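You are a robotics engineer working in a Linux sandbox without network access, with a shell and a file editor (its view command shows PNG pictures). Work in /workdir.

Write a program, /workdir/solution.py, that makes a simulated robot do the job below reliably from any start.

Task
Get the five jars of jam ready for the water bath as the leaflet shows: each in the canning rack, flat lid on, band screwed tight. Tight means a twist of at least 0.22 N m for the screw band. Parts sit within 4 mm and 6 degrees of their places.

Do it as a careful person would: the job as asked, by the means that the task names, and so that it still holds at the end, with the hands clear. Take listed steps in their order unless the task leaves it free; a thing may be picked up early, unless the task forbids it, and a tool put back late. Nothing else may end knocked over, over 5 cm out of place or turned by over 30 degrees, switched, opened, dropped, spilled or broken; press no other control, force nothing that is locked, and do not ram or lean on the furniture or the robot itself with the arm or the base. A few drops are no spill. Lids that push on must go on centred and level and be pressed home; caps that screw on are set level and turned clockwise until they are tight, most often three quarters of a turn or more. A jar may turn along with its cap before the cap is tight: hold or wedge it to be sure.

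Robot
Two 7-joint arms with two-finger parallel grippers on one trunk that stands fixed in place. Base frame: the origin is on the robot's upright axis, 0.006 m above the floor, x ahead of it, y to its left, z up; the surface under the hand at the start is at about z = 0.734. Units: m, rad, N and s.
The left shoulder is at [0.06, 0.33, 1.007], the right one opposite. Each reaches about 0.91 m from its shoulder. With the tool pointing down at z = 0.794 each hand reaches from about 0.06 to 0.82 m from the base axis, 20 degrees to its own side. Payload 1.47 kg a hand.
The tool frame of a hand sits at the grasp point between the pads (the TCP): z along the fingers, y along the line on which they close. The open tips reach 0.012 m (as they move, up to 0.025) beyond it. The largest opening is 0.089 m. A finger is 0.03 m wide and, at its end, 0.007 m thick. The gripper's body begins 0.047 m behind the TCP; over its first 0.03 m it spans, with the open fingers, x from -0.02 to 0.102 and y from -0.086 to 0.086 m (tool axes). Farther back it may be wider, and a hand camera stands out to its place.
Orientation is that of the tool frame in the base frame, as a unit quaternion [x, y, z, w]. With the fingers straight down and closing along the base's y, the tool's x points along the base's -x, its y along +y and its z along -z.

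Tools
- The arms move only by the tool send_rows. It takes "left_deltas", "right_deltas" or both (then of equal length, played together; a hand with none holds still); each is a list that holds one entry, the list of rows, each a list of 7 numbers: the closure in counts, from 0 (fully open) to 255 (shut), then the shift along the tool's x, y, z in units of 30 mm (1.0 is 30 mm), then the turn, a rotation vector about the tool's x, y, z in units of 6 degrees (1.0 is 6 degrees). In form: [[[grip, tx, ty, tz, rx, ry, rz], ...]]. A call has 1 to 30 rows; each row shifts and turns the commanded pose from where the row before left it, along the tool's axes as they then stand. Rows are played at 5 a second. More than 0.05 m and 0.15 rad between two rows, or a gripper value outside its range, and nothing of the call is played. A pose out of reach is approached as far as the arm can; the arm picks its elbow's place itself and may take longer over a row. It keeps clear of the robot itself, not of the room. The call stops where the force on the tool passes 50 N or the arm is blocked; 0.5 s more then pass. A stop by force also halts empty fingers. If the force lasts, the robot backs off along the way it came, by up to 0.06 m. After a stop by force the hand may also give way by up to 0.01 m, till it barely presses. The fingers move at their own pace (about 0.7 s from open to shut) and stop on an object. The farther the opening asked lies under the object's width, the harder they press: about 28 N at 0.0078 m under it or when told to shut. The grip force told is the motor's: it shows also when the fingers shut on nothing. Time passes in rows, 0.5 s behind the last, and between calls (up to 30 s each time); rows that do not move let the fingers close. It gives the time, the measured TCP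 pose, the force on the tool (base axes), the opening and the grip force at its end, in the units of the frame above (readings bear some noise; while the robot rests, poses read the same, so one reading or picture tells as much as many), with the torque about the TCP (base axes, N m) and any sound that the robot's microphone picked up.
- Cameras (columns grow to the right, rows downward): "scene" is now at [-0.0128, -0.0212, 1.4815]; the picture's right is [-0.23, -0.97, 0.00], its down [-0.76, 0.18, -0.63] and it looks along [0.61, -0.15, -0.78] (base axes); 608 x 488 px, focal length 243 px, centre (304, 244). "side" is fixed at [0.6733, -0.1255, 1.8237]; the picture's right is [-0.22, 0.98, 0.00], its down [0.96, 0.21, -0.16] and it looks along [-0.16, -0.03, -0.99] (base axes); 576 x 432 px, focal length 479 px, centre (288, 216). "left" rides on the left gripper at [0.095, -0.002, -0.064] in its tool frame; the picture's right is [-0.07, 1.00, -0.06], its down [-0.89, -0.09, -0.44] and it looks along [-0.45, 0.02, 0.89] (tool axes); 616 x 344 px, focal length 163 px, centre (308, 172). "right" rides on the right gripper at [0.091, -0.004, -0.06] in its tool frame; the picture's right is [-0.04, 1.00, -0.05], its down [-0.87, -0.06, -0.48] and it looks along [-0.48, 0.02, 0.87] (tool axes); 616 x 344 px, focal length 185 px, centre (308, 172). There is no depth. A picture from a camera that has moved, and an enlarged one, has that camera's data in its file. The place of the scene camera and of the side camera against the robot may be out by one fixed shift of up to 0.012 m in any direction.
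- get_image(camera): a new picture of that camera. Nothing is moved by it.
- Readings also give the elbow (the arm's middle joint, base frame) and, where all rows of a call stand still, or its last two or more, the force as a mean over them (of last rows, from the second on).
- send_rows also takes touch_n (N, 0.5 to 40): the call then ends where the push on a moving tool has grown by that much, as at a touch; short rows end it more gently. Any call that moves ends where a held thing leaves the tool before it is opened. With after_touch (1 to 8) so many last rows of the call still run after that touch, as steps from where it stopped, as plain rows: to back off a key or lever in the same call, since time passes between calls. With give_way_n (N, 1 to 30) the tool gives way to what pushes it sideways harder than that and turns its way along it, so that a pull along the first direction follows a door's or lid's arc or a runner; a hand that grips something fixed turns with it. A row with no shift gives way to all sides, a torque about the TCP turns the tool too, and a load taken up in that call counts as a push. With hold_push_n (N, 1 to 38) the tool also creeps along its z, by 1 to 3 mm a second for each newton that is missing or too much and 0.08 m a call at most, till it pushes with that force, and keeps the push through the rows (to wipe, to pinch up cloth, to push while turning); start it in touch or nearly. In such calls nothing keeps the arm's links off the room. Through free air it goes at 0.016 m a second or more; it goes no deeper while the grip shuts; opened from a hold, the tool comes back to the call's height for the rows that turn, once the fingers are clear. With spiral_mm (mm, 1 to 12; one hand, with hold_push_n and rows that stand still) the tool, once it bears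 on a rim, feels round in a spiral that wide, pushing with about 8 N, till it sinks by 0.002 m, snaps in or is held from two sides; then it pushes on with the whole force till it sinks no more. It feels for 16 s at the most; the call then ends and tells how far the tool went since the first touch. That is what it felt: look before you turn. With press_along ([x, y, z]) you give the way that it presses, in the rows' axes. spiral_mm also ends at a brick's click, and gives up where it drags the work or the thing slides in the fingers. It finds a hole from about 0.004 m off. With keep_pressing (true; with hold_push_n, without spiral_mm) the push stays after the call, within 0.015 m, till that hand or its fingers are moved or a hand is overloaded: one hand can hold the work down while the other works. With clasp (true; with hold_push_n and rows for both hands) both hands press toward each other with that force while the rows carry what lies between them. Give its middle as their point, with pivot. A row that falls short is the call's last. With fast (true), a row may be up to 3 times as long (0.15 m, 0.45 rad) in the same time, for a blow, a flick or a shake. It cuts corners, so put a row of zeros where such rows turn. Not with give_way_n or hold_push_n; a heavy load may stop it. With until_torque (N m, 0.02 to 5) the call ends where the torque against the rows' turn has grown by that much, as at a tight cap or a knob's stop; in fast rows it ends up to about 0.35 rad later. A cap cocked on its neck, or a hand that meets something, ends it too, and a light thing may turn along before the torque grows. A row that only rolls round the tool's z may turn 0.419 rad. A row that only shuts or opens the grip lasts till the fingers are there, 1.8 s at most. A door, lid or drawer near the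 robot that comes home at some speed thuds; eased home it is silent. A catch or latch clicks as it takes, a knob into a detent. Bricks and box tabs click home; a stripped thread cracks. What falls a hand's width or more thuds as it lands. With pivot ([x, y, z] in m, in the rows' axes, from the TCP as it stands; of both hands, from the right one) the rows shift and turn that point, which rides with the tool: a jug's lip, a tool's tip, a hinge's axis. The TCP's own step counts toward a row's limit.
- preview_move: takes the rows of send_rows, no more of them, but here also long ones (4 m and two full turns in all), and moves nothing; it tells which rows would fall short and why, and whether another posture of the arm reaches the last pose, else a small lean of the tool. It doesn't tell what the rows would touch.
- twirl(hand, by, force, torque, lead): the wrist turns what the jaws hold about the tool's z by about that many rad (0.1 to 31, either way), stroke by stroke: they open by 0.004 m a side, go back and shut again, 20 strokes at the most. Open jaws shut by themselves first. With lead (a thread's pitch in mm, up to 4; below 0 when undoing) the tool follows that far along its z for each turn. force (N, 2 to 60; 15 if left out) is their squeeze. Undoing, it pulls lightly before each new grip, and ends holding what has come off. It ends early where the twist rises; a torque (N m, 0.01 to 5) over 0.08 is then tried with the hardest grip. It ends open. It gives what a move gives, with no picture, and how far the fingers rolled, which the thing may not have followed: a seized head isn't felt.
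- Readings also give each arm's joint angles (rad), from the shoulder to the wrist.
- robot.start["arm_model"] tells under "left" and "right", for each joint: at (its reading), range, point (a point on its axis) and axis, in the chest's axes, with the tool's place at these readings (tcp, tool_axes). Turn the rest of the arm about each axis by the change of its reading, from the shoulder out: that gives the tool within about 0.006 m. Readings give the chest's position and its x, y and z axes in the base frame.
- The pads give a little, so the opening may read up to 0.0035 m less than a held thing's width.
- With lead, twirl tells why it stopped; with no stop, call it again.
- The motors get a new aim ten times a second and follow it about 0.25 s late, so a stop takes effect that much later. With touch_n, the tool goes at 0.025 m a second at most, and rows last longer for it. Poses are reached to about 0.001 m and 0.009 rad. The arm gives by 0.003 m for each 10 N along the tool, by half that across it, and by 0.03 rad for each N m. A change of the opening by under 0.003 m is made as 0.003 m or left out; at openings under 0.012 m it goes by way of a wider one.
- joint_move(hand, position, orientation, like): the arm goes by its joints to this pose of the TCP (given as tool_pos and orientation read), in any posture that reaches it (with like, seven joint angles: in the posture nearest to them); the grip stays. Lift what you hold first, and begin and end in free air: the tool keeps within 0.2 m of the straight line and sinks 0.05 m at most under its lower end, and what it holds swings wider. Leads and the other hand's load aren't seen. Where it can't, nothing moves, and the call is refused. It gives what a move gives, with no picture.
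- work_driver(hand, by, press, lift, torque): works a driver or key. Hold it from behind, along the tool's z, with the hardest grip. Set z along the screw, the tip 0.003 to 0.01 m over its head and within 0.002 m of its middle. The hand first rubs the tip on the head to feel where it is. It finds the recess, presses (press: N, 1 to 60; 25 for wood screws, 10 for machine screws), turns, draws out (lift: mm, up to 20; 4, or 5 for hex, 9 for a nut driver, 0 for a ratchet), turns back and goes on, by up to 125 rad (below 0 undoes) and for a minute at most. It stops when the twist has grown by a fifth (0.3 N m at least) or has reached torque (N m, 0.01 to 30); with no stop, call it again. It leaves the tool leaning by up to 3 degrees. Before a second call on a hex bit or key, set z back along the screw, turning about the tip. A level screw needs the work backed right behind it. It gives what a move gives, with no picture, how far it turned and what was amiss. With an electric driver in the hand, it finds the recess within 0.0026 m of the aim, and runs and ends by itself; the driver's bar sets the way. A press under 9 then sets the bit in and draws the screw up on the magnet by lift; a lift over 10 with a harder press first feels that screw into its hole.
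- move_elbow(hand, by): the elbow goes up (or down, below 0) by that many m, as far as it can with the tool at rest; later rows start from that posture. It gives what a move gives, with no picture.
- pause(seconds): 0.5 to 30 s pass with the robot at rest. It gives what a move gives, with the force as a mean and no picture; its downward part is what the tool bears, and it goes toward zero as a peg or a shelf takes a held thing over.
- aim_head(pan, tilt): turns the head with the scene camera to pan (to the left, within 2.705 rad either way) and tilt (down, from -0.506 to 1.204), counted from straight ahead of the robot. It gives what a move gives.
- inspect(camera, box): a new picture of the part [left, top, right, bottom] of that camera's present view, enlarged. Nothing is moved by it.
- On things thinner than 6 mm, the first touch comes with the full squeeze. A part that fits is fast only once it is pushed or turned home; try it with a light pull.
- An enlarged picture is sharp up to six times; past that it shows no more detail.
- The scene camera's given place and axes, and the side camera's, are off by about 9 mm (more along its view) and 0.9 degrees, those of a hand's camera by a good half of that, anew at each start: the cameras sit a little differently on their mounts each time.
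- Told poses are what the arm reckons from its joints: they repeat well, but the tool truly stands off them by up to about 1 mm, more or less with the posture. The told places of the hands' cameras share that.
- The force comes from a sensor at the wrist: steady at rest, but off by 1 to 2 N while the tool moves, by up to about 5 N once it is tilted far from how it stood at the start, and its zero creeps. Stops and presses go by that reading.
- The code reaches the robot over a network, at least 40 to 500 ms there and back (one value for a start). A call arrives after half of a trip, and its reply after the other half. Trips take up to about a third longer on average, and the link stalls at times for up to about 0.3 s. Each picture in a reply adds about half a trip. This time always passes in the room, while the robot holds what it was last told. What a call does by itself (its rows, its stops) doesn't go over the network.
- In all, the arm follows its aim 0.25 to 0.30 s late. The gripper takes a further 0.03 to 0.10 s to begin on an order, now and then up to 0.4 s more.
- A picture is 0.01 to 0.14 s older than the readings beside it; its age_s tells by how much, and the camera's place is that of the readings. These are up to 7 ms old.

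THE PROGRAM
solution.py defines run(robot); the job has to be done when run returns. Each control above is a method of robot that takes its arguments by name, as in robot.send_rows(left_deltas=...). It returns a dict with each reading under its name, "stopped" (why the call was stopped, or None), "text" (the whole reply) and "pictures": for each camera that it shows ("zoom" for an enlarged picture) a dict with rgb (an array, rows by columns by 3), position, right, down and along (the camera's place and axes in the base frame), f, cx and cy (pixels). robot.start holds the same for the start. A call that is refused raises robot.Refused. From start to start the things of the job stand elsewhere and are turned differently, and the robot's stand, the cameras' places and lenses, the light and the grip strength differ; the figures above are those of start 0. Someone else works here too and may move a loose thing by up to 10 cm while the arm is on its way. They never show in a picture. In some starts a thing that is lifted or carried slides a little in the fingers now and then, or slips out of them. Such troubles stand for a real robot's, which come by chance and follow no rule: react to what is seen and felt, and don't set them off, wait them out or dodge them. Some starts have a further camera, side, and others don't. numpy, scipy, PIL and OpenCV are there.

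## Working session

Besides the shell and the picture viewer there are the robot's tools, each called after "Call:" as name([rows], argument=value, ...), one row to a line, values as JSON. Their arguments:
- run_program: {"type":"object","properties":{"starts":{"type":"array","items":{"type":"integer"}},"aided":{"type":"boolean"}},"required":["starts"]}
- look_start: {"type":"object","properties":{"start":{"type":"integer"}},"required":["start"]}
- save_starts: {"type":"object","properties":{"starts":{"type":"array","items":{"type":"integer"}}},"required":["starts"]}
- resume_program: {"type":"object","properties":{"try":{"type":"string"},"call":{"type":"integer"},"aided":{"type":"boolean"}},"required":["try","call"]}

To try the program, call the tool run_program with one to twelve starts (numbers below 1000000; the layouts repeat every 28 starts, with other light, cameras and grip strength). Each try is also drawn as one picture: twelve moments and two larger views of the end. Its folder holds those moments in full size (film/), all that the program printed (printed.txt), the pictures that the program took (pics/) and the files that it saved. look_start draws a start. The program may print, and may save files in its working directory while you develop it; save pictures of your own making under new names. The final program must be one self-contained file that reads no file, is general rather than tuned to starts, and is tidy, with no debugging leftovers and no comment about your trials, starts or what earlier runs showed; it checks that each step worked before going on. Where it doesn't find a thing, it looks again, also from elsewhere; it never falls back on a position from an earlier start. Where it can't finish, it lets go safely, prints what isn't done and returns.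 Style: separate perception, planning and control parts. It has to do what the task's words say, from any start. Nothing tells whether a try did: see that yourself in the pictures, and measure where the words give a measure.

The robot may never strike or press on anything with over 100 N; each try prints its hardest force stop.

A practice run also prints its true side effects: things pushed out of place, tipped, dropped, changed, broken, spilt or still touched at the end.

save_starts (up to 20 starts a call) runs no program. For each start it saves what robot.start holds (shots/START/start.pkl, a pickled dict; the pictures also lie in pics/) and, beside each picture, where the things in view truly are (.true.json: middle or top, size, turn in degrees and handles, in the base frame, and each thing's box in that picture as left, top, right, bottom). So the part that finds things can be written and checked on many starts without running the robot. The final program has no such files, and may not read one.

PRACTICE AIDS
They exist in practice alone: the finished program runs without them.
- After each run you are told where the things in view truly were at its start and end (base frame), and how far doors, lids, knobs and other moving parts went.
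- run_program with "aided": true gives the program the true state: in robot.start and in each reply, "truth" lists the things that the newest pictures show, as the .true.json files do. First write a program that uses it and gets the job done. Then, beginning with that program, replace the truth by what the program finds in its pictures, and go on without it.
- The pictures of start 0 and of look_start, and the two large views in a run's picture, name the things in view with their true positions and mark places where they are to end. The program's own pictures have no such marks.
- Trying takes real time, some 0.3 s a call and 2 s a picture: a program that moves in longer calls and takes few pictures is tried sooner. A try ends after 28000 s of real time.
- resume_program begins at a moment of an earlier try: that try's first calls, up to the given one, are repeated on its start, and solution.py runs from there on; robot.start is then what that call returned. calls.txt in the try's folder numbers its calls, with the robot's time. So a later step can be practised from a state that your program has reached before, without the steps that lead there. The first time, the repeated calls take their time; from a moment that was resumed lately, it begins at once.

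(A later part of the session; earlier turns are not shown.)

```bash
cd /workdir; for d in runs/031*; do echo $d; grep ' X' $d/trace.txt | cut -c1-140; done
```

```text
runs/031_start0
   X 0 0.007 0.016 cop 6 1 shift 0.3 | from 0: T 40 36 r 1 | from 0: T 36 44 r 0 |
   X 1 -0.009 0.012 cop -8 1 shift 1.2 | from 0: T 26 27 r 4 | from 0: T 32 32 r 0 |
   X 2 0 0.012 cop -1 0 shift 2.3 | from -1: T 30 29 r -1 | from 0: T 27 33 r -1 |
   X 3 -0.007 0.016 cop -7 0 shift 1.0 | from -1: T 19 34 r -1 | from -1: T 37 33 r -1 |
   X 4 0.009 0.012 cop 11 0 shift 0.3 | from -1: T 29 31 r 4 | from 1: T 29 19 r 5 |
   X 5 0 0.018 cop 1 1 shift 0.2 | from 5: T 36 33 r 5 | from 2: T 20 33 r 5 |
   X 0 -0.007 0.016 cop -6 -1 shift 0.4 | from 0: T 38 33 r 0 | from 0: T 34 44 r 1 |
   X 1 0.009 0.012 cop 10 0 shift 3.2 | from 0: T 34 38 r 0 | from 0: T 21 37 r 6 |
   X 2 0 0.018 cop -2 2 shift 1.1 | from 4: T 18 42 r 6 | from 0: T 28 37 r 6 |
   X 3 0.007 0.016 cop 6 3 shift 1.2 | from 0: T 32 28 r 5 | from 0: T 37 21 r 5 |
   X 4 -0.009 0.012 cop -11 -0 shift 0.1 | from 0: T 36 32 r 6 | from 0: T 34 33 r 6 |
   X 5 0 0.012 cop 0 1 shift 0.9 | from 6: T 29 32 r 6 | from 4: T 14 30 r 4 |
   X 0 0.009 0.012 cop 10 -1 shift 0.0 | from 0: T 37 24 r 1 | from 1: T 33 33 r 0 |
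   X 1 0 0.018 cop -1 -0 shift 0.0 | from 0: T 34 34 r 0 | from 0: T 30 35 r 1 |
   X 2 0.007 0.016 cop 4 1 shift 0.0 | from 1: T 33 30 r 1 | from 0: T 35 34 r 6 |
   X 3 -0.009 0.012 cop -10 1 shift 0.0 | from 2: T 25 24 r 5 | from 0: T 19 32 r 5 |
   X 4 0 0.012 cop -5 1 shift 0.0 | from 4: T 35 29 r 6 | from 0: T 31 29 r 0 |
   X 5 -0.007 0.016 cop -7 1 shift 0.0 | from 0: T 15 32 r 1 | from 0: T 34 31 r 4 |
runs/031_start1
   X 0 0.009 0.012 cop 8 -1 shift 0.0 | from -1: T 25 25 r 0 | from 0: T 25 28 r -1 |
   X 1 0 0.018 cop -0 -1 shift 0.0 | from -1: T 25 32 r 4 | from -1: T 22 18 r 3 |
   X 2 0.007 0.016 cop 8 1 shift 0.0 | from 1: T 17 31 r 3 | from 1: T 26 27 r 3 |
   X 3 -0.009 0.012 cop -7 -0 shift 0.0 | from 1: T 25 10 r 3 | from 0: T 29 11 r 4 |
   X 4 0 0.012 cop -1 1 shift 0.0 | from 4: T 10 6 r 4 | from 4: T 23 22 r 4 |
   X 5 -0.007 0.016 cop -5 -1 shift 0.0 | from 4: T 16 29 r 4 | from 4: T 21 23 r 4 |
   X 0 -0.009 0.012 cop -8 -0 shift 0.0 | from 0: T 31 34 r 1 | from 1: T 30 13 r 7 |
   X 1 0 0.012 cop 2 -1 shift 0.0 | from 7: T 25 4 r 7 | from 1: T 7 31 r 1 |
   X 2 -0.007 0.016 cop -7 -1 shift 0.0 | from 1: T 27 8 r 1 | from 1: T 46 43 r 1 |
   X 3 0.009 0.012 cop 9 -0 shift 0.0 | from 1: T 18 31 r 1 | from 1: T 29 29 r 2 |
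   X 4 0 0.018 cop 0 0 shift 0.0 | from 1: T 29 30 r 1 | from 1: T 31 31 r 2 |
   X 5 0.007 0.016 cop 8 -1 shift 0.0 | from 1: T 29 34 r 2 | from 1: T 31 11 r 1 |
   X 0 0.009 0.012 cop 11 1 shift 0.0 | from 0: T 10 37 r -1 | from 0: T 28 29 r -1 |
   X 1 0 0.018 cop 0 1 shift 0.0 | from 0: T 25 36 r 0 | from -1: T 32 27 r -1 |
   X 2 0.007 0.016 cop 9 -2 shift 0.0 | from 0: T 13 31 r 4 | from 0: T 11 29 r 4 |
   X 3 -0.009 0.012 cop -8 0 shift 0.0 | from 0: T 26 12 r 4 | from -1: T 30 19 r 5 |
   X 4 0 0.012 cop -1 -2 shift 0.0 | from 3: T 28 37 r 5 | from 4: T 22 19 r 4 |
   X 5 -0.007 0.016 cop -7 1 shift 0.0 | from 1: T 22 1 r 4 | from 0: T 28 5 r 2 |
runs/031_start12
   X 0 0.007 0.016 cop 5 -1 shift 0.3 | from 0: T 27 8 r 0 | from 0: T 36 24 r 0 |
   X 1 -0.009 0.012 cop -10 -1 shift 3.1 | from -1: T 27 26 r 5 | from 0: T 9 24 r 3 |
   X 2 0 0.012 cop 2 1 shift 1.6 | from 0: T 16 31 r 0 | from 1: T 32 33 r 1 |
   X 3 -0.007 0.016 cop -8 0 shift 0.8 | from 0: T 25 21 r 1 | from 0: T 20 7 r 0 |
   X 4 0.009 0.012 cop 10 1 shift 0.4 | from 0: T 31 29 r 0 | from 0: T 27 32 r 0 |
   X 5 0 0.018 cop -1 0 shift 2.5 | from 0: T 29 17 r 0 | from 1: T 36 35 r 0 |
   X 0 0 0.018 cop 2 2 shift 0.2 | from 0: T 22 34 r 4 | from 1: T 24 29 r 4 |
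   X 1 0.007 0.016 cop 7 1 shift 0.9 | from 0: T 28 20 r 4 | from -1: T 20 17 r 3 |
   X 2 -0.009 0.012 cop -11 1 shift 0.0 | from 1: T 26 22 r 3 | from -1: T 29 41 r 4 |
   X 3 0 0.012 cop 3 1 shift 0.4 | from 4: T 7 30 r 4 | from 1: T 17 30 r 3 |
   X 4 -0.007 0.016 cop -5 1 shift 0.0 | from -1: T 23 22 r 2 | from -1: T 29 10 r 2 |
   X 5 0.009 0.012 cop 10 2 shift 0.3 | from 0: T 29 32 r 4 | from 3: T 30 31 r 4 |
   X 0 0.007 0.016 cop 5 1 shift 0.2 | from 0: T 21 33 r 0 | from 0: T 37 34 r 5 |
   X 1 -0.009 0.012 cop -7 -1 shift 1.6 | from 5: T 26 28 r 5 | from 1: T 11 34 r 5 |
   X 2 0 0.012 cop 0 0 shift 1.0 | from 0: T 16 33 r 5 | from -1: T 9 32 r -1 |
   X 3 -0.007 0.016 cop -5 2 shift 0.2 | from -1: T 32 33 r -1 | from -1: T 35 38 r -1 |
   X 4 0.009 0.012 cop 11 -1 shift 1.1 | from -1: T 30 34 r 5 | from 4: T 30 33 r 4 |
   X 5 0 0.018 cop 5 0 shift 1.5 | from 4: T 9 38 r 5 | from 0: T 14 33 r 4 |
runs/031_start17
   X 0 0 0.012 cop 0 0 shift 0.0 | from 0: T 35 19 r -1 | from 0: T 14 25 r 0 |
   X 1 -0.007 0.016 cop -7 -1 shift 0.0 | from -1: T 23 18 r 0 | from 0: T 26 30 r 0 |
   X 2 0.009 0.012 cop 9 -1 shift 0.0 | from 0: T 21 30 r 0 | from 0: T 25 30 r 0 |
   X 3 0 0.018 cop -0 -1 shift 0.0 | from -1: T 18 35 r 3 | from 1: T 36 31 r 4 |
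   X 4 0.007 0.016 cop 8 -2 shift 0.0 | from 0: T 27 29 r 4 | from -1: T 11 30 r 4 |
   X 5 -0.009 0.012 cop -9 0 shift 0.0 | from -1: T 17 28 r -1 | from 0: T 20 15 r 4 |
   X 0 0 0.012 cop 2 -1 shift 0.0 | from 0: T 26 30 r 4 | from -1: T 9 27 r 0 |
   X 1 -0.007 0.016 cop -8 -1 shift 0.0 | from 0: T 35 15 r 5 | from 5: T 23 24 r 7 |
   X 2 0.009 0.012 cop 9 1 shift 0.0 | from 6: T 27 28 r 7 | from 6: T 14 26 r 7 |
   X 3 0 0.018 cop -0 -0 shift 0.0 | from 7: T 11 13 r 6 | from 6: T 29 25 r 6 |
   X 4 0.007 0.016 cop 10 -0 shift 0.0 | from 7: T 32 31 r 6 | from 6: T 11 28 r 6 |
   X 5 -0.009 0.012 cop -9 -0 shift 0.0 | from 4: T 7 25 r 4 | from 3: T 29 17 r 4 |
   X 0 0 0.018 cop 2 -1 shift 0.0 | from 0: T 35 42 r 0 | from 0: T 23 30 r 0 |
   X 1 0.007 0.016 cop 5 -1 shift 0.0 | from 0: T 32 33 r 0 | from 0: T 25 35 r 1 |
   X 2 -0.009 0.012 cop -8 -1 shift 0.0 | from 1: T 18 12 r 0 | from 1: T 31 23 r 1 |
   X 3 0 0.012 cop -1 1 shift 0.0 | from 0: T 24 38 r 0 | from 0: T 36 33 r 0 |
   X 4 -0.007 0.016 cop -7 -3 shift 0.0 | from 0: T 22 33 r 5 | from 1: T 22 36 r 4 |
   X 5 0.009 0.012 cop 9 1 shift 0.0 | from 1: T 29 9 r 4 | from 0: T 37 34 r 4 |
runs/031_start3
   X 0 -0.009 0.012 cop -6 1 shift 0.0 | from 0: T 21 13 r 5 | from -2: T 23 22 r 5 |
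   X 1 0 0.012 cop -1 0 shift 0.0 | from 1: T 29 26 r 1 | from 1: T 10 24 r 1 |
   X 2 -0.007 0.016 cop -7 1 shift 0.0 | from 1: T 23 11 r 6 | from 0: T 32 26 r 6 |
   X 3 0.009 0.012 cop 9 0 shift 0.0 | from 5: T 35 27 r 6 | from 3: T 3 28 r 6 |
   X 4 0 0.018 cop 1 2 shift 0.0 | from 1: T 12 29 r 6 | from 0: T 6 29 r 1 |
   X 5 0.007 0.016 cop 7 0 shift 0.0 | from 0: T 23 2 r 0 | from 0: T 32 32 r 0 |
   X 0 0.009 0.012 cop 10 -1 shift 0.0 | from 0: T 18 28 r 0 | from -1: T 36 31 r 0 |
   X 1 0 0.018 cop -1 -1 shift 3.2 | from -1: T 23 9 r 0 | from 0: T 18 14 r 6 |
   X 2 0.007 0.016 cop 9 1 shift 0.0 | from 5: T 28 32 r 5 | from 0: T 15 31 r 5 |
   X 3 -0.009 0.012 cop -9 -0 shift 0.0 | from -1: T 24 35 r -1 | from -1: T 32 34 r 5 |
   X 4 0 0.012 cop 1 -0 shift 0.0 | from 6: T 32 31 r 6 | from 0: T 11 24 r 5 |
   X 5 -0.007 0.016 cop -6 -0 shift 0.0 | from -1: T 16 37 r -1 | from -1: T 34 10 r -1 |
   X 0 0.009 0.012 cop 9 1 shift 0.9 | from 0: T 21 23 r 7 | from 0: T 9 27 r 12 |
   X 1 0 0.018 cop -0 1 shift 0.0 | from 5: T 33 34 r 8 | from 0: T 5 30 r 8 |
   X 2 0.007 0.016 cop 6 -0 shift 0.0 | from 0: T 18 18 r 6 | from 0: T 6 5 r 7 |
   X 3 -0.009 0.012 cop -9 1 shift 0.0 | from 7: T 20 26 r 7 | from 4: T 4 27 r 12 |
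   X 4 0 0.012 cop -2 -1 shift 0.0 | from 5: T 6 25 r 7 | from -1: T 8 24 r 7 |
   X 5 -0.007 0.016 cop -8 -1 shift 4.2 | from 0: T 8 18 r 7 | from -1: T -1 6 r 10 |
runs/031_start4
   X 0 0.009 0.012 cop 7 1 shift 0.0 | from 0: T 21 36 r 1 | from 0: T 23 19 r 5 |
   X 1 0 0.018 cop -3 1 shift 0.0 | from 0: T 21 26 r -1 | from 0: T 23 10 r 0 |
   X 2 0.007 0.016 cop 8 1 shift 0.0 | from -1: T 31 30 r 5 | from 6: T 35 36 r 6 |
   X 3 -0.009 0.012 cop -8 1 shift 0.0 | from 1: T 9 28 r 5 | from 0: T 16 24 r 4 |
   X 4 0 0.012 cop 1 -0 shift 0.0 | from 0: T 14 35 r -1 | from -1: T 24 15 r 0 |
   X 5 -0.007 0.016 cop -8 0 shift 0.0 | from -1: T 37 29 r -1 | from -1: T 26 23 r 4 |
   X 0 0.009 0.012 cop 11 -1 shift 0.0 | from 0: T 33 30 r 6 | from 5: T 34 32 r 6 |
   X 1 0 0.018 cop -2 1 shift 1.6 | from 6: T 11 37 r 6 | from 1: T 15 47 r 7 |
   X 2 0.007 0.016 cop 8 -0 shift 0.0 | from -1: T 14 31 r 4 | from -1: T 15 36 r 2 |
   X 3 -0.009 0.012 cop -8 -0 shift 1.8 | from 0: T 33 18 r 3 | from -1: T 14 12 r 2 |
   X 4 0 0.012 cop -0 1 shift 0.0 | from 2: T 32 36 r 5 | from 4: T 13 41 r 5 |
   X 5 -0.007 0.016 cop -6 0 shift 0.0 | from -1: T 26 33 r 3 | from 0: T 16 34 r 3 |
   X 0 -0.007 0.016 cop -7 0 shift 0.0 | from 1: T 20 30 r 0 | from 0: T 30 27 r 6 |
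   X 1 0.009 0.012 cop 9 0 shift 2.5 | from 6: T 28 25 r 6 | from 3: T 12 33 r 6 |
   X 2 0 0.018 cop -2 4 shift 0.0 | from 5: T 11 38 r 7 | from 2: T 23 38 r 7 |
   X 3 0.007 0.016 cop 7 1 shift 0.0 | from 5: T 13 32 r 5 | from 2: T 15 28 r 4 |
   X 4 -0.009 0.012 cop -10 -2 shift 0.0 | from -1: T 23 25 r 3 | from -1: T 24 29 r 3 |
   X 5 0 0.012 cop -0 -1 shift 0.0 | from -1: T 19 29 r -1 | from -1: T 30 29 r 0 |
runs/031_start6
   X 0 0 0.018 cop 0 2 shift 0.0 | from 0: T 41 45 r 0 | from 0: T 25 41 r 0 |
   X 1 0.007 0.016 cop 8 0 shift 0.0 | from 0: T 35 25 r 4 | from 0: T 43 36 r 6 |
   X 2 -0.009 0.012 cop -9 0 shift 0.0 | from 5: T 5 40 r 5 | from 0: T 12 33 r 4 |
   X 3 0 0.012 cop -1 1 shift 0.0 | from 1: T 16 32 r 4 | from 0: T 15 37 r -1 |
   X 4 -0.007 0.016 cop -7 1 shift 0.0 | from 0: T 31 17 r 4 | from -1: T 32 15 r 4 |
   X 5 0.009 0.012 cop 10 1 shift 0.0 | from -1: T 31 22 r 3 | from 0: T 40 30 r 5 |
   X 0 0.009 0.012 cop 9 -1 shift 0.4 | from 1: T 12 39 r 0 | from 0: T 27 24 r 0 |
   X 1 0 0.018 cop -0 2 shift 2.5 | from 0: T 32 14 r 4 | from 0: T 24 44 r 0 |
   X 2 0.007 0.016 cop 6 -1 shift 0.3 | from 0: T 35 35 r 4 | from 5: T 35 31 r 5 |
   X 3 -0.009 0.012 cop -9 -0 shift 2.0 | from 0: T 10 32 r 0 | from 0: T 25 16 r 0 |
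   X 4 0 0.012 cop -0 -1 shift 0.7 | from -1: T 27 13 r 0 | from 0: T 33 25 r 0 |
   X 5 -0.007 0.016 cop -8 1 shift 1.5 | from 0: T 40 45 r 0 | from 0: T 22 48 r 0 |
   X 0 -0.009 0.012 cop -9 1 shift 0.0 | from -1: T 24 35 r 5 | from -1: T 13 32 r 4 |
   X 1 0 0.012 cop 1 0 shift 0.0 | from -1: T 16 42 r -1 | from -1: T 27 38 r -1 |
   X 2 -0.007 0.016 cop -6 3 shift 0.0 | from -1: T 36 38 r 4 | from 4: T 22 43 r 5 |
   X 3 0.009 0.012 cop 11 -2 shift 0.0 | from 3: T 17 39 r 5 | from 0: T 10 38 r 5 |
   X 4 0 0.018 cop 1 1 shift 0.0 | from 0: T 14 37 r 4 | from 0: T 14 35 r 4 |
   X 5 0.007 0.016 cop 8 1 shift 0.0 | from 0: T 21 35 r 4 | from -1: T 11 41 r -1 |
runs/031_start8
   X 0 -0.007 0.016 cop -3 -1 shift 0.5 | from 0: T 40 48 r 0 | from 0: T 22 50 r 0 |
   X 1 0.009 0.012 cop 7 -0 shift 0.5 | from 0: T 21 38 r 6 | from -1: T 20 26 r 5 |
   X 2 0 0.018 cop 2 -2 shift 1.2 | from 0: T 15 42 r -1 | from 0: T 44 49 r 0 |
   X 3 0.007 0.016 cop 8 -2 shift 1.1 | from 0: T 36 41 r -1 | from 0: T 40 40 r 0 |
   X 4 -0.009 0.012 cop -6 -0 shift 0.4 | from 1: T 20 36 r 6 | from 2: T 36 37 r 6 |
   X 5 0 0.012 cop 2 -1 shift 0.9 | from 0: T 20 21 r 0 | from 0: T 37 21 r 0 |
   X 0 0 0.012 cop 2 0 shift 0.3 | from 0: T 44 37 r -1 | from 0: T 36 41 r 0 |
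   X 1 -0.007 0.016 cop -6 0 shift 1.5 | from -1: T 38 11 r 6 | from 6: T 16 13 r 6 |
   X 2 0.009 0.012 cop 9 -0 shift 0.8 | from 3: T 29 24 r 5 | from -1: T 38 37 r 5 |
   X 3 0 0.018 cop 1 -2 shift 1.9 | from 0: T 37 43 r 5 | from 5: T 34 16 r 5 |
   X 4 0.007 0.016 cop 7 -2 shift 0.8 | from 0: T 37 24 r 4 | from 1: T 44 45 r 6 |
   X 5 -0.009 0.012 cop -9 -0 shift 0.3 | from 6: T 36 13 r 6 | from 4: T 32 39 r 5 |
   X 0 -0.009 0.012 cop -6 0 shift 0.3 | from 0: T 32 45 r 6 | from 3: T 35 40 r 6 |
   X 1 0 0.012 cop 1 0 shift 3.5 | from 1: T 25 39 r 6 | from 0: T 34 30 r 5 |
   X 2 -0.007 0.016 cop -7 -1 shift 1.5 | from -1: T 32 22 r 6 | from 0: T 41 21 r 5 |
   X 3 0.009 0.012 cop 9 -2 shift 0.1 | from 1: T 33 24 r 5 | from 0: T 38 46 r 6 |
   X 4 0 0.018 cop -1 -2 shift 0.6 | from 6: T 15 39 r 6 | from 3: T 35 34 r 5 |
   X 5 0.007 0.016 cop 8 0 shift 0.3 | from 1: T 39 40 r 6 | from 6: T 44 50 r 7 |
```

```bash
cd /workdir && cat dev/harness.py; ls runs/031_start0; grep -n ' X' runs/031_start0/trace.txt | head -3; n=$(grep -n ' X' runs/031_start0/trace.txt | sed -n 2p | cut -d: -f1); sed -n "$((n-45)),$((n))p" runs/031_start0/trace.txt | cut -c1-260
```

```text
# ======== development harness (not part of the final program) ========
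import os, pickle, sys, time, traceback
np.set_printoptions(precision=1, suppress=True, linewidth=200)
_NAMES = {'canning jar': 'jar', 'screw band': 'band', 'flat lid': 'lid', 'canning rack': 'rack'}
_out = []
def _p(*a):
    _out.append(' '.join(str(x) for x in a))
def _stack():
    return '>'.join(f.name for f in traceback.extract_stack()[:-2] if f.name in vars(Job) or f.name in vars(Arm)).replace('attempt>','').replace('work>','').replace('serve_all>','').replace('serve_next>','').replace('>follow','').replace('>play','')
class _Robot:
    def __init__(s, r):
        s.r, s.n, s.truth, s.Refused, s.start = r, 0, None, r.Refused, r.start
    def __getattr__(s, name):
        def call(**kw):
            t = time.time()
            try: rep = getattr(s.r, name)(**kw)
            except s.Refused as e:
                _p('   REFUSED #%d' % s.n, _stack(), e, np.round(kw.get('like', 0), 2).tolist()); raise
            s.n += 1
            if rep.get('truth'): s.truth = rep['truth']
            if name not in ('inspect', 'get_image', 'preview_move'):
                h = kw.get('hand') or ('left' if 'left_deltas' in kw else 'right')
                o = {k: v for k, v in kw.items() if 'deltas' not in k and k not in ('press_along', 'pivot', 'keep_pressing', 'like', 'position', 'orientation', 'hand')}
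                n = len(kw[h + '_deltas'][0]) if name == 'send_rows' else name
                _p('#%d t%.0f' % (s.n, rep['time']), h[0], _stack(), n, o or '', rep[h + '_tool_pos'], 'F', rep[h + '_contact_force'], 'T', rep[h + '_torque'], 'R', np.degrees(np.arcsin(np.clip(Rotation.from_quat(rep[h + "_orientation"]).as_matrix()[2, :2], -1, 1))), 'o', rep[h + '_opening'], rep[h + '_grip_force'], 'q', np.array(rep[h + '_joint angles']),
                   ('OTHER F %s T %s' % (rep[OTHER[h] + '_contact_force'], rep[OTHER[h] + '_torque'])) if np.linalg.norm(rep[OTHER[h] + '_contact_force']) > 4 else '',
                   'STOP:' + rep['stopped'].replace('the force on the tool changed by as much as was asked', 'TOUCH')[:160] if rep['stopped'] else '', [(k, v) for k, v in rep.items() if k not in s.start and k not in ('stopped', 'text', 'truth') and 'joints allow' not in k and not k.startswith('stopped') and 'mean' not in k] or '')
            return rep
        return call
_run, _checks = run, []
def run(robot):
    R = _Robot(robot); t0 = time.time()
    def nearest(kind, p):
        ts = [t for t in R.truth or [] if _NAMES.get(t['name']) == kind]
        return min(ts, key=lambda t: np.linalg.norm(t['centre'] - p)) if ts else None
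    def traced(fit):
      def traced_fit(views, guess, *a, **k):
        part = fit(views, guess, *a, **k)
        if sys._getframe(1).f_code.co_name not in ('find_parts', 'track_part', 'search_part'):
            t = nearest(part.kind, part.middle)
            vs = [replace(v, rgb=cv2.imencode('.jpg', v.rgb[..., ::-1], [cv2.IMWRITE_JPEG_QUALITY, 97])[1]) for v in (views if isinstance(views, list) else [views])]
            g = guess[0] if isinstance(guess, list) else guess
            _checks.append(dict(n=R.n, at=_stack(), view=vs[0], more=vs[1:], guess=g, guesses=guess, args=a, part=part, truth=R.truth))
            _p('   #%d fit' % R.n, _stack(), part.kind, (part.top * 1000), 'moved', (part.top - g.top) * 1000, 'tilt %.1f score %.2f' % (np.degrees(part.tilt), part.score), kind_by_colour(views[0] if isinstance(views, list) else views, part),
               '| ERR %s tilt %d yaw %d jar %s' % ((part.middle - t['centre']) * 1000, t['tilt'], t['yaw'], nearest('jar', part.middle) and nearest('jar', part.middle)['yaw']) if t else '')
        return part
      return traced_fit
    for name in ('fit_part', 'track_part', 'search_part'): globals()[name] = traced(globals()[name])
    init, attempt, follow, survey = Job.__init__, Job.attempt, Job.follow_rack, Job.survey
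    keys = ('rack', 'leaflet', 'ground', 'loose', 'rings', 'twists')
    def plain(x):
        if isinstance(x, (Rack, Part, Pose, Ground, Grid, View)): return ('@', type(x).__name__, plain(vars(x)))
        if isinstance(x, dict): return {k: plain(v) for k, v in x.items()}
        if isinstance(x, list): return [plain(v) for v in x]
        return x
    def rich(x):
        if isinstance(x, tuple) and len(x) == 3 and isinstance(x[0], str) and x[0] == '@':
            o = object.__new__(globals()[x[1]]); vars(o).update(rich(x[2])); return o
        if isinstance(x, dict): return {k: rich(v) for k, v in x.items()}
        if isinstance(x, list): return [rich(v) for v in x]
        return x
    points = {}
    RESUME = None
    if RESUMES:
        opts = [(r, int(n), pickle.load(open('/workdir/runs/%s/points.pkl' % r, 'rb'))) for r, n in zip(RESUMES[::2], RESUMES[1::2])]
        *RESUME, saved = min(opts, key=lambda o: abs(o[2][o[1]]['readings']['time'] - robot.start['time']) + 1e3 * sum(np.abs(np.subtract(o[2][o[1]]['readings'][h + '_joint angles'], robot.start[h + '_joint angles'])).sum() for h in HANDS))
        print('resumed', RESUME)
        R.start, R.n = saved['start'], RESUME[1]
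    points['start'] = R.start
    def traced_init(s, r):
        init(s, r)
        if RESUME:
            state = rich(saved[RESUME[1]])
            vars(s).update(state['job']); s.cameras.errors = state['errors']; s.arms['left'].readings.update(state['readings'])
            for h in HANDS: s.arms[h].closure = state['closure'][h]
    def traced_attempt(s, step, *a):
        points[R.n] = pickle.loads(pickle.dumps(plain(dict(job={k: getattr(s, k) for k in keys}, errors=s.cameras.errors, closure={h: s.arms[h].closure for h in HANDS}, readings={k: v for k, v in s.arms['left'].readings.items() if k != 'pictures'}))))
        _p('== POINT', R.n, step.__name__, a, 'real %.0f' % (time.time() - t0))
        def inner(*a):
            try: step(*a)
            except s.troubles as e:
                _p('!! TROUBLE #%d' % R.n, e); raise
        return attempt(s, inner, *a)
    def traced_follow(s, rack):
        t = nearest('rack', rack.centre)
        _p('   #%d rack' % R.n, rack.centre * 1000, 'moved', (rack.centre - s.rack.centre) * 1000, 'dyaw %.1f s %.3f' % (np.degrees(rack.yaw - s.rack.yaw), rack.scale), '| ERR %s %.1f' % (np.r_[(rack.centre - t['centre'])[:2], rack.table - t['foot_top_z'][0]] * 1000, (np.degrees(rack.yaw) - 90 - t['yaw'] + 36) % 72 - 36) if t else '')
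        follow(s, rack)
    def traced_survey(s, *a):
        survey(s, *a)
        _p('   survey', [(p.kind, *np.round(p.top[:2], 3).tolist(), round(np.degrees(p.tilt)), round(p.score, 2)) for p in s.loose])
    twist = Job.twist
    def traced_twist(s, arm, band, grip):
        log, grip0, load0 = [], arm.grip, arm.load
        def rel():
            if not R.start.get('truth'): return None
            rep = R.inspect(camera=arm.hand, box=[250, 100, 370, 300]); o = []
            for k in ('band', 'jar'):
                t = nearest(k, band.top); o.append(t['yaw'] if t and level_distance(t['centre'], band.top) < .02 else np.nan)
            return o[0], (o[1] - o[0]) % 360
        def load(p):
            v = load0(p); log.append((v[1, 2], s.arms[OTHER[arm.hand]].load(p)[1, 2], float(arm.read('grip_force')))); return v
        def grip_(o):
            grip0(o)
            if o and log:
                a = np.array(log); log.clear()
                _p('   STROKE', ' '.join('%.2f' % t for t in a[1:, 0] - a[0, 0]), '| P', ' '.join('%.2f' % t for t in a[:, 1]), '| g', *a[1:, 2], '| band,rel', rel())
        _p('   STROKE start', rel())
        arm.grip, arm.load = grip_, load
        try: return twist(s, arm, band, grip)
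        finally: del arm.grip, arm.load
    if twist.__name__ == "twist": Job.twist = traced_twist
    Job.__init__, Job.attempt, Job.follow_rack, Job.survey = traced_init, traced_attempt, traced_follow, traced_survey
    try:
        _run(R)
    except Exception:
        print(traceback.format_exc()[-1500:])
    open('trace.txt', 'w').write('\n'.join(_out) + '\n')
    pickle.dump(points, open('points.pkl', 'wb')); pickle.dump(plain(_checks), open('checks.pkl', 'wb'))
    print('calls', R.n, 'real %.0f' % (time.time() - t0))
calls.txt
checks.pkl
film
film.png
pics
points.pkl
printed.txt
solution.py
trace.txt
359:   X 0 0.007 0.016 cop 6 1 shift 0.3 | from 0: T 40 36 r 1 | from 0: T 36 44 r 0 |
388:   X 1 -0.009 0.012 cop -8 1 shift 1.2 | from 0: T 26 27 r 4 | from 0: T 32 32 r 0 |
414:   X 2 0 0.012 cop -1 0 shift 2.3 | from -1: T 30 29 r -1 | from 0: T 27 33 r -1 |
#359 t654 l tighten 4 {'hold_push_n': np.float64(10.27817261858691)} [0.6677, -0.1867, 0.8299] F [0.2, -2.8, 9.0] T [-0.19, -0.07, 0.07] R [66.1 -0. ] o 0.0157 0.4 q [ 0.4  1.1  0.2  1.2  1.5  0.6 -2.1]   [('left_still pressing with', 10.3)]
#360 t656 l tighten 4 {'hold_push_n': np.float64(15.417258927880363)} [0.6678, -0.1866, 0.8296] F [-2.1, -1.7, 15.0] T [-0.24, -0.04, 0.04] R [66.5  0. ] o 0.0157 0.0 q [ 0.4  1.1  0.2  1.2  1.5  0.6 -2.1]   [('left_still pressing with', 15.4)]
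#361 t657 l tighten 4 {'hold_push_n': np.float64(20.55634523717382)} [0.6676, -0.1864, 0.8295] F [-1.9, -2.8, 20.4] T [-0.37, 0.0, 0.13] R [66.6 -0.4] o 0.0157 0.2 q [ 0.4  1.1  0.2  1.2  1.5  0.6 -2.1]   [('left_still pressing with', 20.6)]
#362 t659 l tighten 4 {'hold_push_n': np.float64(24.410659969143907)} [0.6672, -0.1861, 0.8294] F [-0.2, -4.5, 24.0] T [-0.46, -0.08, 0.07] R [66.5 -0.3] o 0.0157 0.7 q [ 0.4  1.1  0.2  1.2  1.5  0.6 -2.1]   [('left_still pressing with', 24.4)]
#363 t660 l tighten 4 {'hold_push_n': np.float64(25.695431546467272)} [0.6677, -0.1862, 0.8295] F [-2.4, -2.8, 27.4] T [-0.47, -0.09, 0.09] R [65.9  0.2] o 0.0157 0.2 q [ 0.4  1.1  0.2  1.2  1.5  0.7 -2.1]   [('left_still pressing with', 25.7)]
#364 t661 r tighten>settle>move 2  [0.6715, -0.2016, 0.8153] F [0.0, 0.4, -0.4] T [-0.05, 0.0, -0.02] R [-16.1  -0.3] o 0.0648 0.0 q [0.1 0.7 0.  1.4 0.3 1.  1.2] OTHER F [-2.2, -2.6, 27.4] T [-0.48, -0.07, 0.04]  [('left_still pressing with', 25.7)]
#365 t663 r tighten>grip 1  [0.6721, -0.2018, 0.816] F [2.1, 1.0, 0.7] T [-0.1, 0.05, -0.01] R [-16.1   0.1] o 0.0548 27.9 q [0.1 0.7 0.  1.4 0.3 1.1 1.2] OTHER F [-2.6, -2.3, 27.5] T [-0.49, -0.09, 0.04]  [('left_still pressing with', 25.7)]
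#367 t665 r tighten>swing 4  [0.6709, -0.2016, 0.8158] F [-1.1, 0.3, 1.6] T [-0.07, 0.02, 0.39] R [-16.    0.2] o 0.0548 27.6 q [0.1 0.7 0.  1.5 0.3 1.  1.3] OTHER F [-3.3, -1.6, 27.8] T [-0.46, -0.06, -0.17]  [('left_still pressing with', 25.7)]
#368 t667 r tighten>swing 4  [0.6706, -0.2018, 0.8158] F [-1.5, 1.2, 1.5] T [-0.07, 0.0, 0.35] R [-16.    0.2] o 0.0548 27.9 q [0.1 0.7 0.  1.5 0.3 0.9 1.4] OTHER F [-3.4, -1.6, 27.8] T [-0.47, -0.05, -0.16]  [('left_still pressing with', 25.7)]
#370 t668 r tighten>swing 2  [0.6706, -0.2019, 0.8158] F [1.2, 1.8, 0.6] T [-0.07, 0.01, -0.38] R [-16.    0.1] o 0.0548 27.7 q [0.1 0.7 0.  1.5 0.3 0.9 1.4] OTHER F [-3.5, -1.9, 27.9] T [-0.46, -0.02, 0.13]  [('left_still pressing with', 25.7)]
#371 t670 r tighten>grip 1  [0.671, -0.2022, 0.8147] F [-0.1, 0.4, -0.5] T [-0.05, -0.03, -0.02] R [-16.    0.1] o 0.064 0.1 q [0.1 0.7 0.  1.5 0.3 1.  1.4] OTHER F [-3.1, -1.8, 27.8] T [-0.46, -0.03, 0.03]  [('left_still pressing with', 25.7)]
#372 t672 r tighten>settle>move 3  [0.672, -0.2014, 0.8152] F [0.2, 0.7, -0.3] T [-0.09, 0.02, -0.01] R [-15.9  -0.2] o 0.064 0.0 q [0.1 0.7 0.  1.4 0.3 1.  1.2] OTHER F [-3.0, -2.0, 27.7] T [-0.46, -0.03, 0.02]  [('left_still pressing with', 25.7)]
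#373 t673 r tighten>grip 1  [0.6719, -0.2013, 0.8157] F [2.0, 0.8, 0.5] T [-0.06, 0.04, 0.01] R [-15.9  -0.3] o 0.0556 28.0 q [0.1 0.7 0.  1.4 0.3 1.  1.2] OTHER F [-2.5, -2.3, 27.7] T [-0.47, -0.06, -0.01]  [('left_still pressing with', 25.7)]
#375 t675 r tighten>swing 4  [0.671, -0.2016, 0.8157] F [3.3, -0.1, 0.5] T [-0.04, 0.06, 0.34] R [-15.7  -0.3] o 0.0556 27.8 q [0.1 0.7 0.  1.5 0.3 1.  1.3] OTHER F [-3.5, -1.5, 27.8] T [-0.48, -0.05, -0.18]  [('left_still pressing with', 25.7)]
#376 t677 r tighten>swing 4  [0.6701, -0.2016, 0.8158] F [-0.5, 0.3, 1.4] T [-0.05, 0.05, 0.44] R [-15.9  -0.2] o 0.0556 27.9 q [0.1 0.7 0.  1.5 0.3 0.9 1.4] OTHER F [-4.0, -1.5, 27.9] T [-0.48, -0.02, -0.16]  [('left_still pressing with', 25.7)]
#378 t678 r tighten>grip 1  [0.67, -0.2018, 0.8155] F [0.1, 0.4, -0.6] T [-0.04, 0.01, -0.01] R [-15.9  -0.2] o 0.0648 0.0 q [0.1 0.7 0.  1.6 0.3 0.9 1.4] OTHER F [-4.0, -1.7, 27.9] T [-0.47, -0.02, -0.06]  [('left_still pressing with', 25.7)]
   X 0 0.007 0.016 cop 6 1 shift 0.3 | from 0: T 40 36 r 1 | from 0: T 36 44 r 0 |
#379 t680 l tighten 4 {'hold_push_n': np.float64(17.98680208252709)} [0.6667, -0.1862, 0.8296] F [-4.7, 2.1, 23.8] T [-0.27, 0.0, -0.04] R [65.5  0.8] o 0.0159 0.9 q [ 0.4  1.1  0.2  1.2  1.5  0.7 -2.1]   [('left_still pressing with', 18)]
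#380 t681 l tighten 4 {'hold_push_n': np.float64(10.27817261858691)} [0.6668, -0.1865, 0.8298] F [-1.8, 1.8, 15.0] T [-0.17, -0.09, 0.04] R [65.   1.1] o 0.0159 1.1 q [ 0.5  1.1  0.2  1.2  1.5  0.6 -2. ]   [('left_still pressing with', 10.3)]
#381 t683 l tighten 4 {'hold_push_n': np.float64(3.854314731970091)} [0.6664, -0.1878, 0.83] F [-0.2, 1.9, 7.2] T [-0.02, -0.09, 0.09] R [65.3  0.7] o 0.0151 0.0 q [ 0.5  1.1  0.2  1.2  1.5  0.6 -2. ]   [('left_still pressing with', 3.9)]
#382 t684 l tighten>move 4  [0.6644, -0.189, 0.833] F [-0.6, 0.4, 0.3] T [0.03, -0.04, 0.06] R [64.6  1. ] o 0.0157 0.1 q [ 0.5  1.   0.2  1.2  1.4  0.6 -2. ]   
   #383 fit tighten>look band [ 668.9 -196.4  807. ] moved [-1.1 -0.4 -0.1] tilt 1.1 score 0.58 band | ERR [-0.1  0.4 -1.3] tilt 0 yaw 48 jar 161.0
#384 t686 l tighten>grip 1  [0.6646, -0.1891, 0.8334] F [-0.5, 0.5, 0.3] T [0.03, -0.04, 0.05] R [64.7  1. ] o 0.0124 0.0 q [ 0.5  1.   0.2  1.2  1.4  0.6 -2. ]   
#385 t688 l tighten>approach>feel 4 {'touch_n': 4.0} [0.6645, -0.1718, 0.8377] F [-0.6, 0.5, 0.2] T [0.02, -0.03, 0.06] R [66.1  0.5] o 0.0124 0.1 q [ 0.4  1.   0.2  1.2  1.5  0.7 -2.1]   
#386 t689 l tighten>settle>move 2  [0.6644, -0.1718, 0.8367] F [-0.6, 0.6, 0.2] T [0.02, -0.03, 0.06] R [65.8 -0.3] o 0.0124 0.1 q [ 0.4  1.   0.2  1.3  1.5  0.6 -2.1]   
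#387 t690 l tighten>settle>move 2  [0.6645, -0.1717, 0.8365] F [-0.5, 0.5, 0.3] T [0.03, -0.02, 0.06] R [65.8 -0.2] o 0.0124 0.0 q [ 0.4  1.   0.2  1.3  1.5  0.6 -2.1]   
#388 t693 l tighten>feel 10 {'touch_n': 3.0} [0.6654, -0.1732, 0.8301] F [-0.7, 0.6, 0.9] T [0.02, -0.03, 0.07] R [66.1  0.1] o 0.0124 0.1 q [ 0.4  1.   0.2  1.2  1.5  0.7 -2.1]  STOP:stopped in row 7 (left hand): TOUCH; the commanded pose now lies on the row'
#389 t694 l tighten>feel 7 {'touch_n': 3.0} [0.6649, -0.1728, 0.83] F [-0.5, 0.5, 1.6] T [0.0, -0.04, 0.05] R [66.2  0. ] o 0.0124 0.1 q [ 0.4  1.   0.2  1.2  1.5  0.7 -2.1]  STOP:stopped in row 4 (left hand): TOUCH; the commanded pose now lies on the row's li
#390 t696 l tighten 4 {'hold_push_n': np.float64(5.139086309293455)} [0.6646, -0.1722, 0.8296] F [-0.7, 0.0, 4.8] T [-0.09, -0.05, 0.08] R [66.5 -0.1] o 0.0124 0.0 q [ 0.4  1.   0.2  1.2  1.5  0.7 -2.1]   [('left_still pressing with', 5.1)]
#391 t697 l tighten 4 {'hold_push_n': np.float64(10.27817261858691)} [0.6648, -0.1714, 0.8296] F [-1.5, -0.6, 9.4] T [-0.2, -0.03, 0.04] R [66.7 -0.2] o 0.0124 0.1 q [ 0.4  1.   0.2  1.2  1.5  0.6 -2.1]   [('left_still pressing with', 10.3)]
#392 t699 l tighten 4 {'hold_push_n': np.float64(15.417258927880363)} [0.6646, -0.1709, 0.8294] F [-0.1, -2.6, 14.1] T [-0.34, -0.08, 0.06] R [66.9 -0.3] o 0.0124 0.1 q [ 0.4  1.   0.2  1.2  1.5  0.7 -2.2]   [('left_still pressing with', 15.4)]
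#393 t700 l tighten 4 {'hold_push_n': np.float64(20.55634523717382)} [0.6648, -0.1707, 0.8293] F [-1.5, -1.4, 21.1] T [-0.38, -0.04, 0.01] R [67.  -0.3] o 0.0124 0.0 q [ 0.4  1.   0.2  1.2  1.5  0.7 -2.2]   [('left_still pressing with', 20.6)]
#394 t702 l tighten 4 {'hold_push_n': np.float64(24.410659969143907)} [0.6648, -0.1706, 0.8295] F [-1.0, -3.6, 25.1] T [-0.51, -0.06, 0.04] R [66.5 -0.2] o 0.0124 0.0 q [ 0.4  1.   0.2  1.2  1.5  0.7 -2.1]   [('left_still pressing with', 24.4)]
#395 t704 l tighten 4 {'hold_push_n': np.float64(25.695431546467272)} [0.6652, -0.1705, 0.8295] F [-2.8, -1.5, 27.6] T [-0.5, -0.07, 0.02] R [66.2  0.2] o 0.0124 0.0 q [ 0.4  1.   0.2  1.2  1.5  0.7 -2.1]   [('left_still pressing with', 25.7)]
#396 t705 r tighten>settle>move 3  [0.6704, -0.2021, 0.8154] F [0.0, 0.7, -0.3] T [-0.1, -0.01, -0.01] R [-16.1   0.2] o 0.0648 0.0 q [0.1 0.7 0.  1.4 0.3 1.1 1.2] OTHER F [-1.1, -2.2, 27.3] T [-0.51, -0.1, -0.01]  [('left_still pressing with', 25.7)]
#397 t707 r tighten>grip 1  [0.6714, -0.2016, 0.8162] F [3.9, 2.0, -0.3] T [-0.1, 0.04, -0.05] R [-16.1   0. ] o 0.0551 27.6 q [0.1 0.7 0.  1.4 0.3 1.  1.2] OTHER F [-1.7, -2.1, 27.5] T [-0.49, -0.12, 0.02]  [('left_still pressing with', 25.7)]
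#399 t708 r tighten>swing 4  [0.6702, -0.2004, 0.8161] F [3.5, 2.9, -0.3] T [-0.11, 0.03, 0.24] R [-16.1  -0.1] o 0.0548 26.3 q [0.1 0.7 0.  1.5 0.3 1.  1.3] OTHER F [-2.8, -1.5, 27.6] T [-0.51, -0.1, -0.1]  [('left_still pressing with', 25.7)]
#400 t710 r tighten>swing 4  [0.6692, -0.2006, 0.8161] F [-0.9, 3.2, 1.2] T [-0.11, -0.04, 0.27] R [-16.1  -0.1] o 0.0548 26.4 q [0.1 0.7 0.  1.6 0.3 0.9 1.4] OTHER F [-1.3, -1.9, 27.0] T [-0.51, -0.1, -0.09]  [('left_still pressing with', 25.7)]
#402 t712 r tighten>swing 3  [0.67, -0.2003, 0.8162] F [-0.8, 3.3, 1.3] T [-0.1, -0.02, -0.1] R [-16.2  -0.1] o 0.0548 26.4 q [0.1 0.7 0.  1.5 0.3 1.  1.3] OTHER F [-1.6, -1.7, 27.2] T [-0.51, -0.11, 0.1]  [('left_still pressing with', 25.7)]
#403 t713 r tighten>grip 1  [0.67, -0.2023, 0.8157] F [-0.2, 0.7, -0.1] T [-0.1, -0.04, -0.02] R [-16.1  -0.1] o 0.064 0.0 q [0.1 0.7 0.  1.5 0.3 1.  1.3] OTHER F [-1.7, -1.6, 27.4] T [-0.49, -0.1, 0.06]  [('left_still pressing with', 25.7)]
#404 t714 r tighten>settle>move 3  [0.6705, -0.2018, 0.8157] F [-0.1, 0.7, -0.1] T [-0.1, -0.02, -0.02] R [-15.9  -0.2] o 0.064 0.0 q [0.1 0.7 0.  1.4 0.3 1.  1.2] OTHER F [-1.6, -1.4, 27.5] T [-0.49, -0.09, 0.04]  [('left_still pressing with', 25.7)]
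#405 t716 r tighten>grip 1  [0.6711, -0.2013, 0.8159] F [2.5, 2.3, 0.0] T [-0.12, 0.02, -0.05] R [-16.1  -0. ] o 0.0556 27.8 q [0.1 0.7 0.  1.4 0.3 1.  1.2] OTHER F [-2.0, -1.2, 27.6] T [-0.49, -0.1, 0.03]  [('left_still pressing with', 25.7)]
#407 t718 r tighten>swing 4  [0.6697, -0.2013, 0.8159] F [-1.3, 1.4, 1.9] T [-0.12, 0.03, 0.31] R [-16.1   0.1] o 0.0556 28.1 q [0.1 0.7 0.  1.5 0.3 1.  1.3] OTHER F [-1.7, -1.0, 27.2] T [-0.52, -0.11, -0.08]  [('left_still pressing with', 25.7)]
#408 t720 r tighten>swing 4  [0.6688, -0.2013, 0.8161] F [-1.6, 2.7, 1.6] T [-0.02, 0.05, 0.31] R [-16.    0.1] o 0.0556 27.5 q [0.1 0.7 0.  1.5 0.3 0.9 1.4] OTHER F [-0.2, -1.2, 27.1] T [-0.49, -0.12, -0.08]  [('left_still pressing with', 25.7)]
#410 t721 r tighten>grip 1  [0.6689, -0.2023, 0.8152] F [-0.4, 0.4, -0.4] T [-0.04, -0.06, -0.03] R [-16.1   0.1] o 0.0648 0.0 q [0.1 0.7 0.  1.6 0.4 0.9 1.4] OTHER F [-0.8, -0.7, 27.4] T [-0.5, -0.12, 0.02]  [('left_still pressing with', 25.7)]
   X 1 -0.009 0.012 cop -8 1 shift 1.2 | from 0: T 26 27 r 4 | from 0: T 32 32 r 0 |
```

```bash
cd /workdir && cat src/4_control.py; cat dev/ab.py | head -40
```

```text
# =============================================================================
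# Control
# =============================================================================

GRIP_OPENINGS = [0.0, 0.0104, 0.0187, 0.0367, 0.054, 0.072, 0.0889]
SHUT = 255
GRIP_COUNTS = [SHUT, 225, 200, 150, 100, 50, 0]
ROW_SHIFT, ROW_TURN = 0.03, np.radians(6)
ARM_GIVE, WRIST_GIVE = 0.0003, 0.05


class Arm:
    """One arm with its hand: its latest readings and the moves made of rows."""

    def __init__(self, robot, hand, kinematics, readings):
        self.robot, self.hand, self.kinematics, self.readings = robot, hand, kinematics, readings
        self.closure = 0

    def read(self, name):
        return np.array(self.readings[f"{self.hand}_{name}"], float)

    @property
    def pose(self):
        return Pose(self.read("tool_pos"), Rotation.from_quat(self.read("orientation")).as_matrix())

    @property
    def posture(self):
        return self.read("joint angles")

    @property
    def roll(self):
        return self.posture[6]

    @property
    def holding(self):
        return self.closure == SHUT and self.read("opening") > 0.002

    def take_in(self, reply):
        """Note a move's readings; True if it ended at a touch, or as open fingers came away from something."""
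        self.readings.update(reply)
        reason = reply["stopped"]
        if reason and "asked" not in reason and (self.closure == SHUT or "left the tool" not in reason):
            raise Mishap(reason)
        if "out of reach" in reply["text"]:
            raise Mishap(f"the {self.hand} hand fell short")
        return bool(reason)

    def go(self, posture, pose=None, splits=2):
        """Go by the joints to a posture, or to the pose next to it; by halves if the whole way is refused."""
        pose = self.kinematics.forward(posture[None])[0][0] if pose is None else pose
        try:
            self.take_in(self.robot.joint_move(hand=self.hand, position=pose.p.tolist(), like=posture.tolist(),
                                               orientation=Rotation.from_matrix(np.array(pose.R)).as_quat().tolist()))
        except self.robot.Refused as refusal:
            if not splits:
                raise NoWay(f"the {self.hand} hand can't go on: {refusal}") from refusal
            self.go((self.posture + posture) / 2, None, splits - 1)
            self.go(posture, pose, splits - 1)

    def play(self, motions, **options):
        rows = [[self.closure, *map(float, motion)] for motion in motions]
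        calls = [{f"{self.hand}_deltas": [rows[first:first + 30]]} for first in range(0, len(rows), 30)]
        return any(self.take_in(self.robot.send_rows(**call, **options)) for call in calls)

    def follow(self, poses, rest=1, **options):
        steps = Pose.join([self.pose, poses[:-1]]).inverse() @ poses
        motions = np.c_[steps.p / ROW_SHIFT, rotvec(steps.R) / ROW_TURN]
        return self.play(np.vstack([motions, np.zeros((rest, 6))]), **options)

    def move(self, goal, step=0.02):
        for _ in range(3):
            if not self.follow(between(self.pose, goal, step)):
                break

    def feel(self, goal, step=0.005, force=3.0):
        """Go toward the goal until something is touched twice at one place; True if so."""
        touched = np.full(3, np.inf)
        for _ in range(8):
            if not self.follow(between(self.pose, goal, step), rest=0, touch_n=force):
                return False
            if np.linalg.norm(self.pose.p - touched) < 0.002 or np.linalg.norm(self.pose.p - goal.p) < 0.004:
                break
            touched, step = self.pose.p, min(step, 0.002)
        return True

    def approach(self, goal):
        if self.feel(goal, force=4.0):
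            raise Mishap(f"the {self.hand} hand met something on its way")

    def settle(self, goal):
        """Take out what a longer move has left of the way to the goal."""
        for _ in range(2):
            rest = self.pose.inverse() @ goal
            if np.linalg.norm(rest.p) > 0.0005 or np.linalg.norm(rotvec(rest.R)) > 0.012:
                self.move(goal)

    def rise(self, height):
        if self.pose.p[2] < height - 0.005:
            self.move(self.pose.shifted(UP * (height - self.pose.p[2])), 0.015)

    def grip(self, opening):
        closure = int(round(np.interp(opening, GRIP_OPENINGS, GRIP_COUNTS)))
        if closure != self.closure:
            self.closure = closure
            self.play(np.zeros((1, 6)))

    def swing(self, centre, angle, step=TURN_STEP, **options):
        """Turn about the vertical through the centre, clockwise if the angle is above 0."""
        angles = np.linspace(0, -angle, int(np.ceil(abs(angle) / step)) + 1)[1:]
        return self.follow(self.pose.swung(centre, angles), **options)

    def load(self, point):
        """The force on the hand, and its moment about the point."""
        force = self.read("contact_force")
        return np.array([force, self.read("torque") + np.cross(self.pose.p - point, force)])

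    def bear_down(self, point, force, unloaded):
        """Build up a straight push on the point with the edges of both fingertips, and keep it."""
        attitude, along = self.pose.R, heading(azimuth(self.pose.R[:, 2]))
        for share in (0.2, 0.4, 0.6, 0.8, 0.95, 1.0, 1.0):
            push, moment = self.load(point) - unloaded
            attitude = turn(along * (moment @ along) * WRIST_GIVE) @ attitude
            goal = Pose(self.pose.p + push * [1, 1, 0] * ARM_GIVE, attitude)
            self.follow(goal[None], rest=3, keep_pressing=True, **self.pressing(share * force, -attitude[:, 0]))

    def pressing(self, force, way=-UP):
        """The options of a call that keeps pushing that way."""
        return {"hold_push_n": force, "press_along": (self.pose.R.T @ way).tolist()}


class Cameras:
    """Takes pictures and corrects them for the cameras' mounting errors."""

    def __init__(self, robot, arms):
        self.robot, self.arms = robot, arms
        views = {name: View.of(name, robot.start["pictures"][name]) for name in ("scene", *HANDS)}
        self.lenses = {**views, **{hand: replace(views[hand], pose=arms[hand].pose.inverse() @ views[hand].pose)
                                   for hand in HANDS}}
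        self.errors = {}

    def view(self, camera, picture):
        return View.of(camera, picture).corrected(self.errors.get(camera, np.zeros(6)))

    def whole(self, camera):
        return self.view(camera, self.robot.get_image(camera=camera)["pictures"][camera])

    def zoom(self, camera, centres, radius):
        """An enlarged view that takes in level discs round the centres."""
        lens = self.lenses[camera]
        if camera in HANDS:
            lens = replace(lens, pose=self.arms[camera].pose @ lens.pose)
        rims = np.reshape(centres, (-1, 1, 3)) + radius * heading(YAWS)
        pixels = np.clip(lens.project(rims.reshape(-1, 3)), 0, lens.size)
        if np.ptp(pixels, axis=0).min() < 8:
            return self.whole(camera)
        box = [int(value) for value in (*pixels.min(0), *pixels.max(0))]
        return self.view(camera, self.robot.inspect(camera=camera, box=box)["pictures"]["zoom"])

    def aim_head(self, point):
        way = point - self.lenses["scene"].pose.p
        self.robot.aim_head(pan=float(azimuth(way)), tilt=float(min(-np.arcsin(unit(way)[2]), 1.2)))
        self.lenses["scene"] = self.whole("scene")
import sys,re,glob,pickle,numpy as np
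np.set_printoptions(precision=1,suppress=True,linewidth=220)
g=lambda l,k:np.array(eval(re.search(k+r'(\[[^\]]*,[^\]]*\])',l)[1]))
w=lambda x:(x+180)%360-180
rows=[]
for d in sorted(glob.glob('/workdir/runs/021*')):
    cur=None
    for l in open(d+'/trace.txt'):
        l=l.replace('np.float64','')
        if 'fit tighten>look' in l:
            top=np.fromstring(re.search(r'band \[([^\]]*)\]',l)[1],sep=' '); m=re.search(r'ERR \[([^\]]*)\]',l); top=top-np.fromstring(m[1],sep=' ')
        if 'hold_down>settle' in l or 'hold_down>approach' in l: z=(g(l,' F '),g(l,' T '))
        if 'bear_down' in l: last=l
        if 'tighten>approach' in l: tl=l
        if 'STROKE' in l:
            m=re.search(r'\(+([-\d.nan]+)\)?, \(?([-\d.nan]+)\)+\s*$',l); b,rel=float(m[1]),float(m[2])
            if 'start' in l:
                R=np.sin(np.radians(np.fromstring(re.search(r' R \[([^\]]*)\]',last)[1],sep=' '))); zz=np.r_[R,0]
                p=g(last,'} ')*1000; F=g(last,' F ')-z[0]; T=g(last,' T ')-z[1]
                u=(top-p)*[1,1,0]; dist=np.linalg.norm(u); u/=dist; v=np.cross([0,0,1],u)
                M=T+np.cross((p-top)/1000,F); cop=np.array([-M[1],M[0],0])/F[2]*1000
                lean=np.fromstring(re.search(r' R \[([^\]]*)\]',tl)[1],sep=' ')[0]
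                cur=[d[-2:],last.split()[2],'lean %d/%d'%(lean,np.degrees(np.arcsin(R[0]))),'dist %.1f dz %.1f'%(dist,(p-top)[2]),'F',np.array([F@u,F@v,F[2]]).round(),'cop',np.array([cop@u,cop@v]).round(),'o',re.search(r' o (\S+)',last)[1][3:],'|']; rows.append(cur); r00=rel
            else:
                t=[float(x) for x in l.split('|')[0].split()[1:]]; P=np.array([float(x) for x in l.split('|')[1].split()[1:]])
                cur.append('%d:%d'%(100*max(t),w(rel-r00)))
for r in sorted(rows,key=lambda r:int(r[-1].split(':')[1])): print(*r)
```

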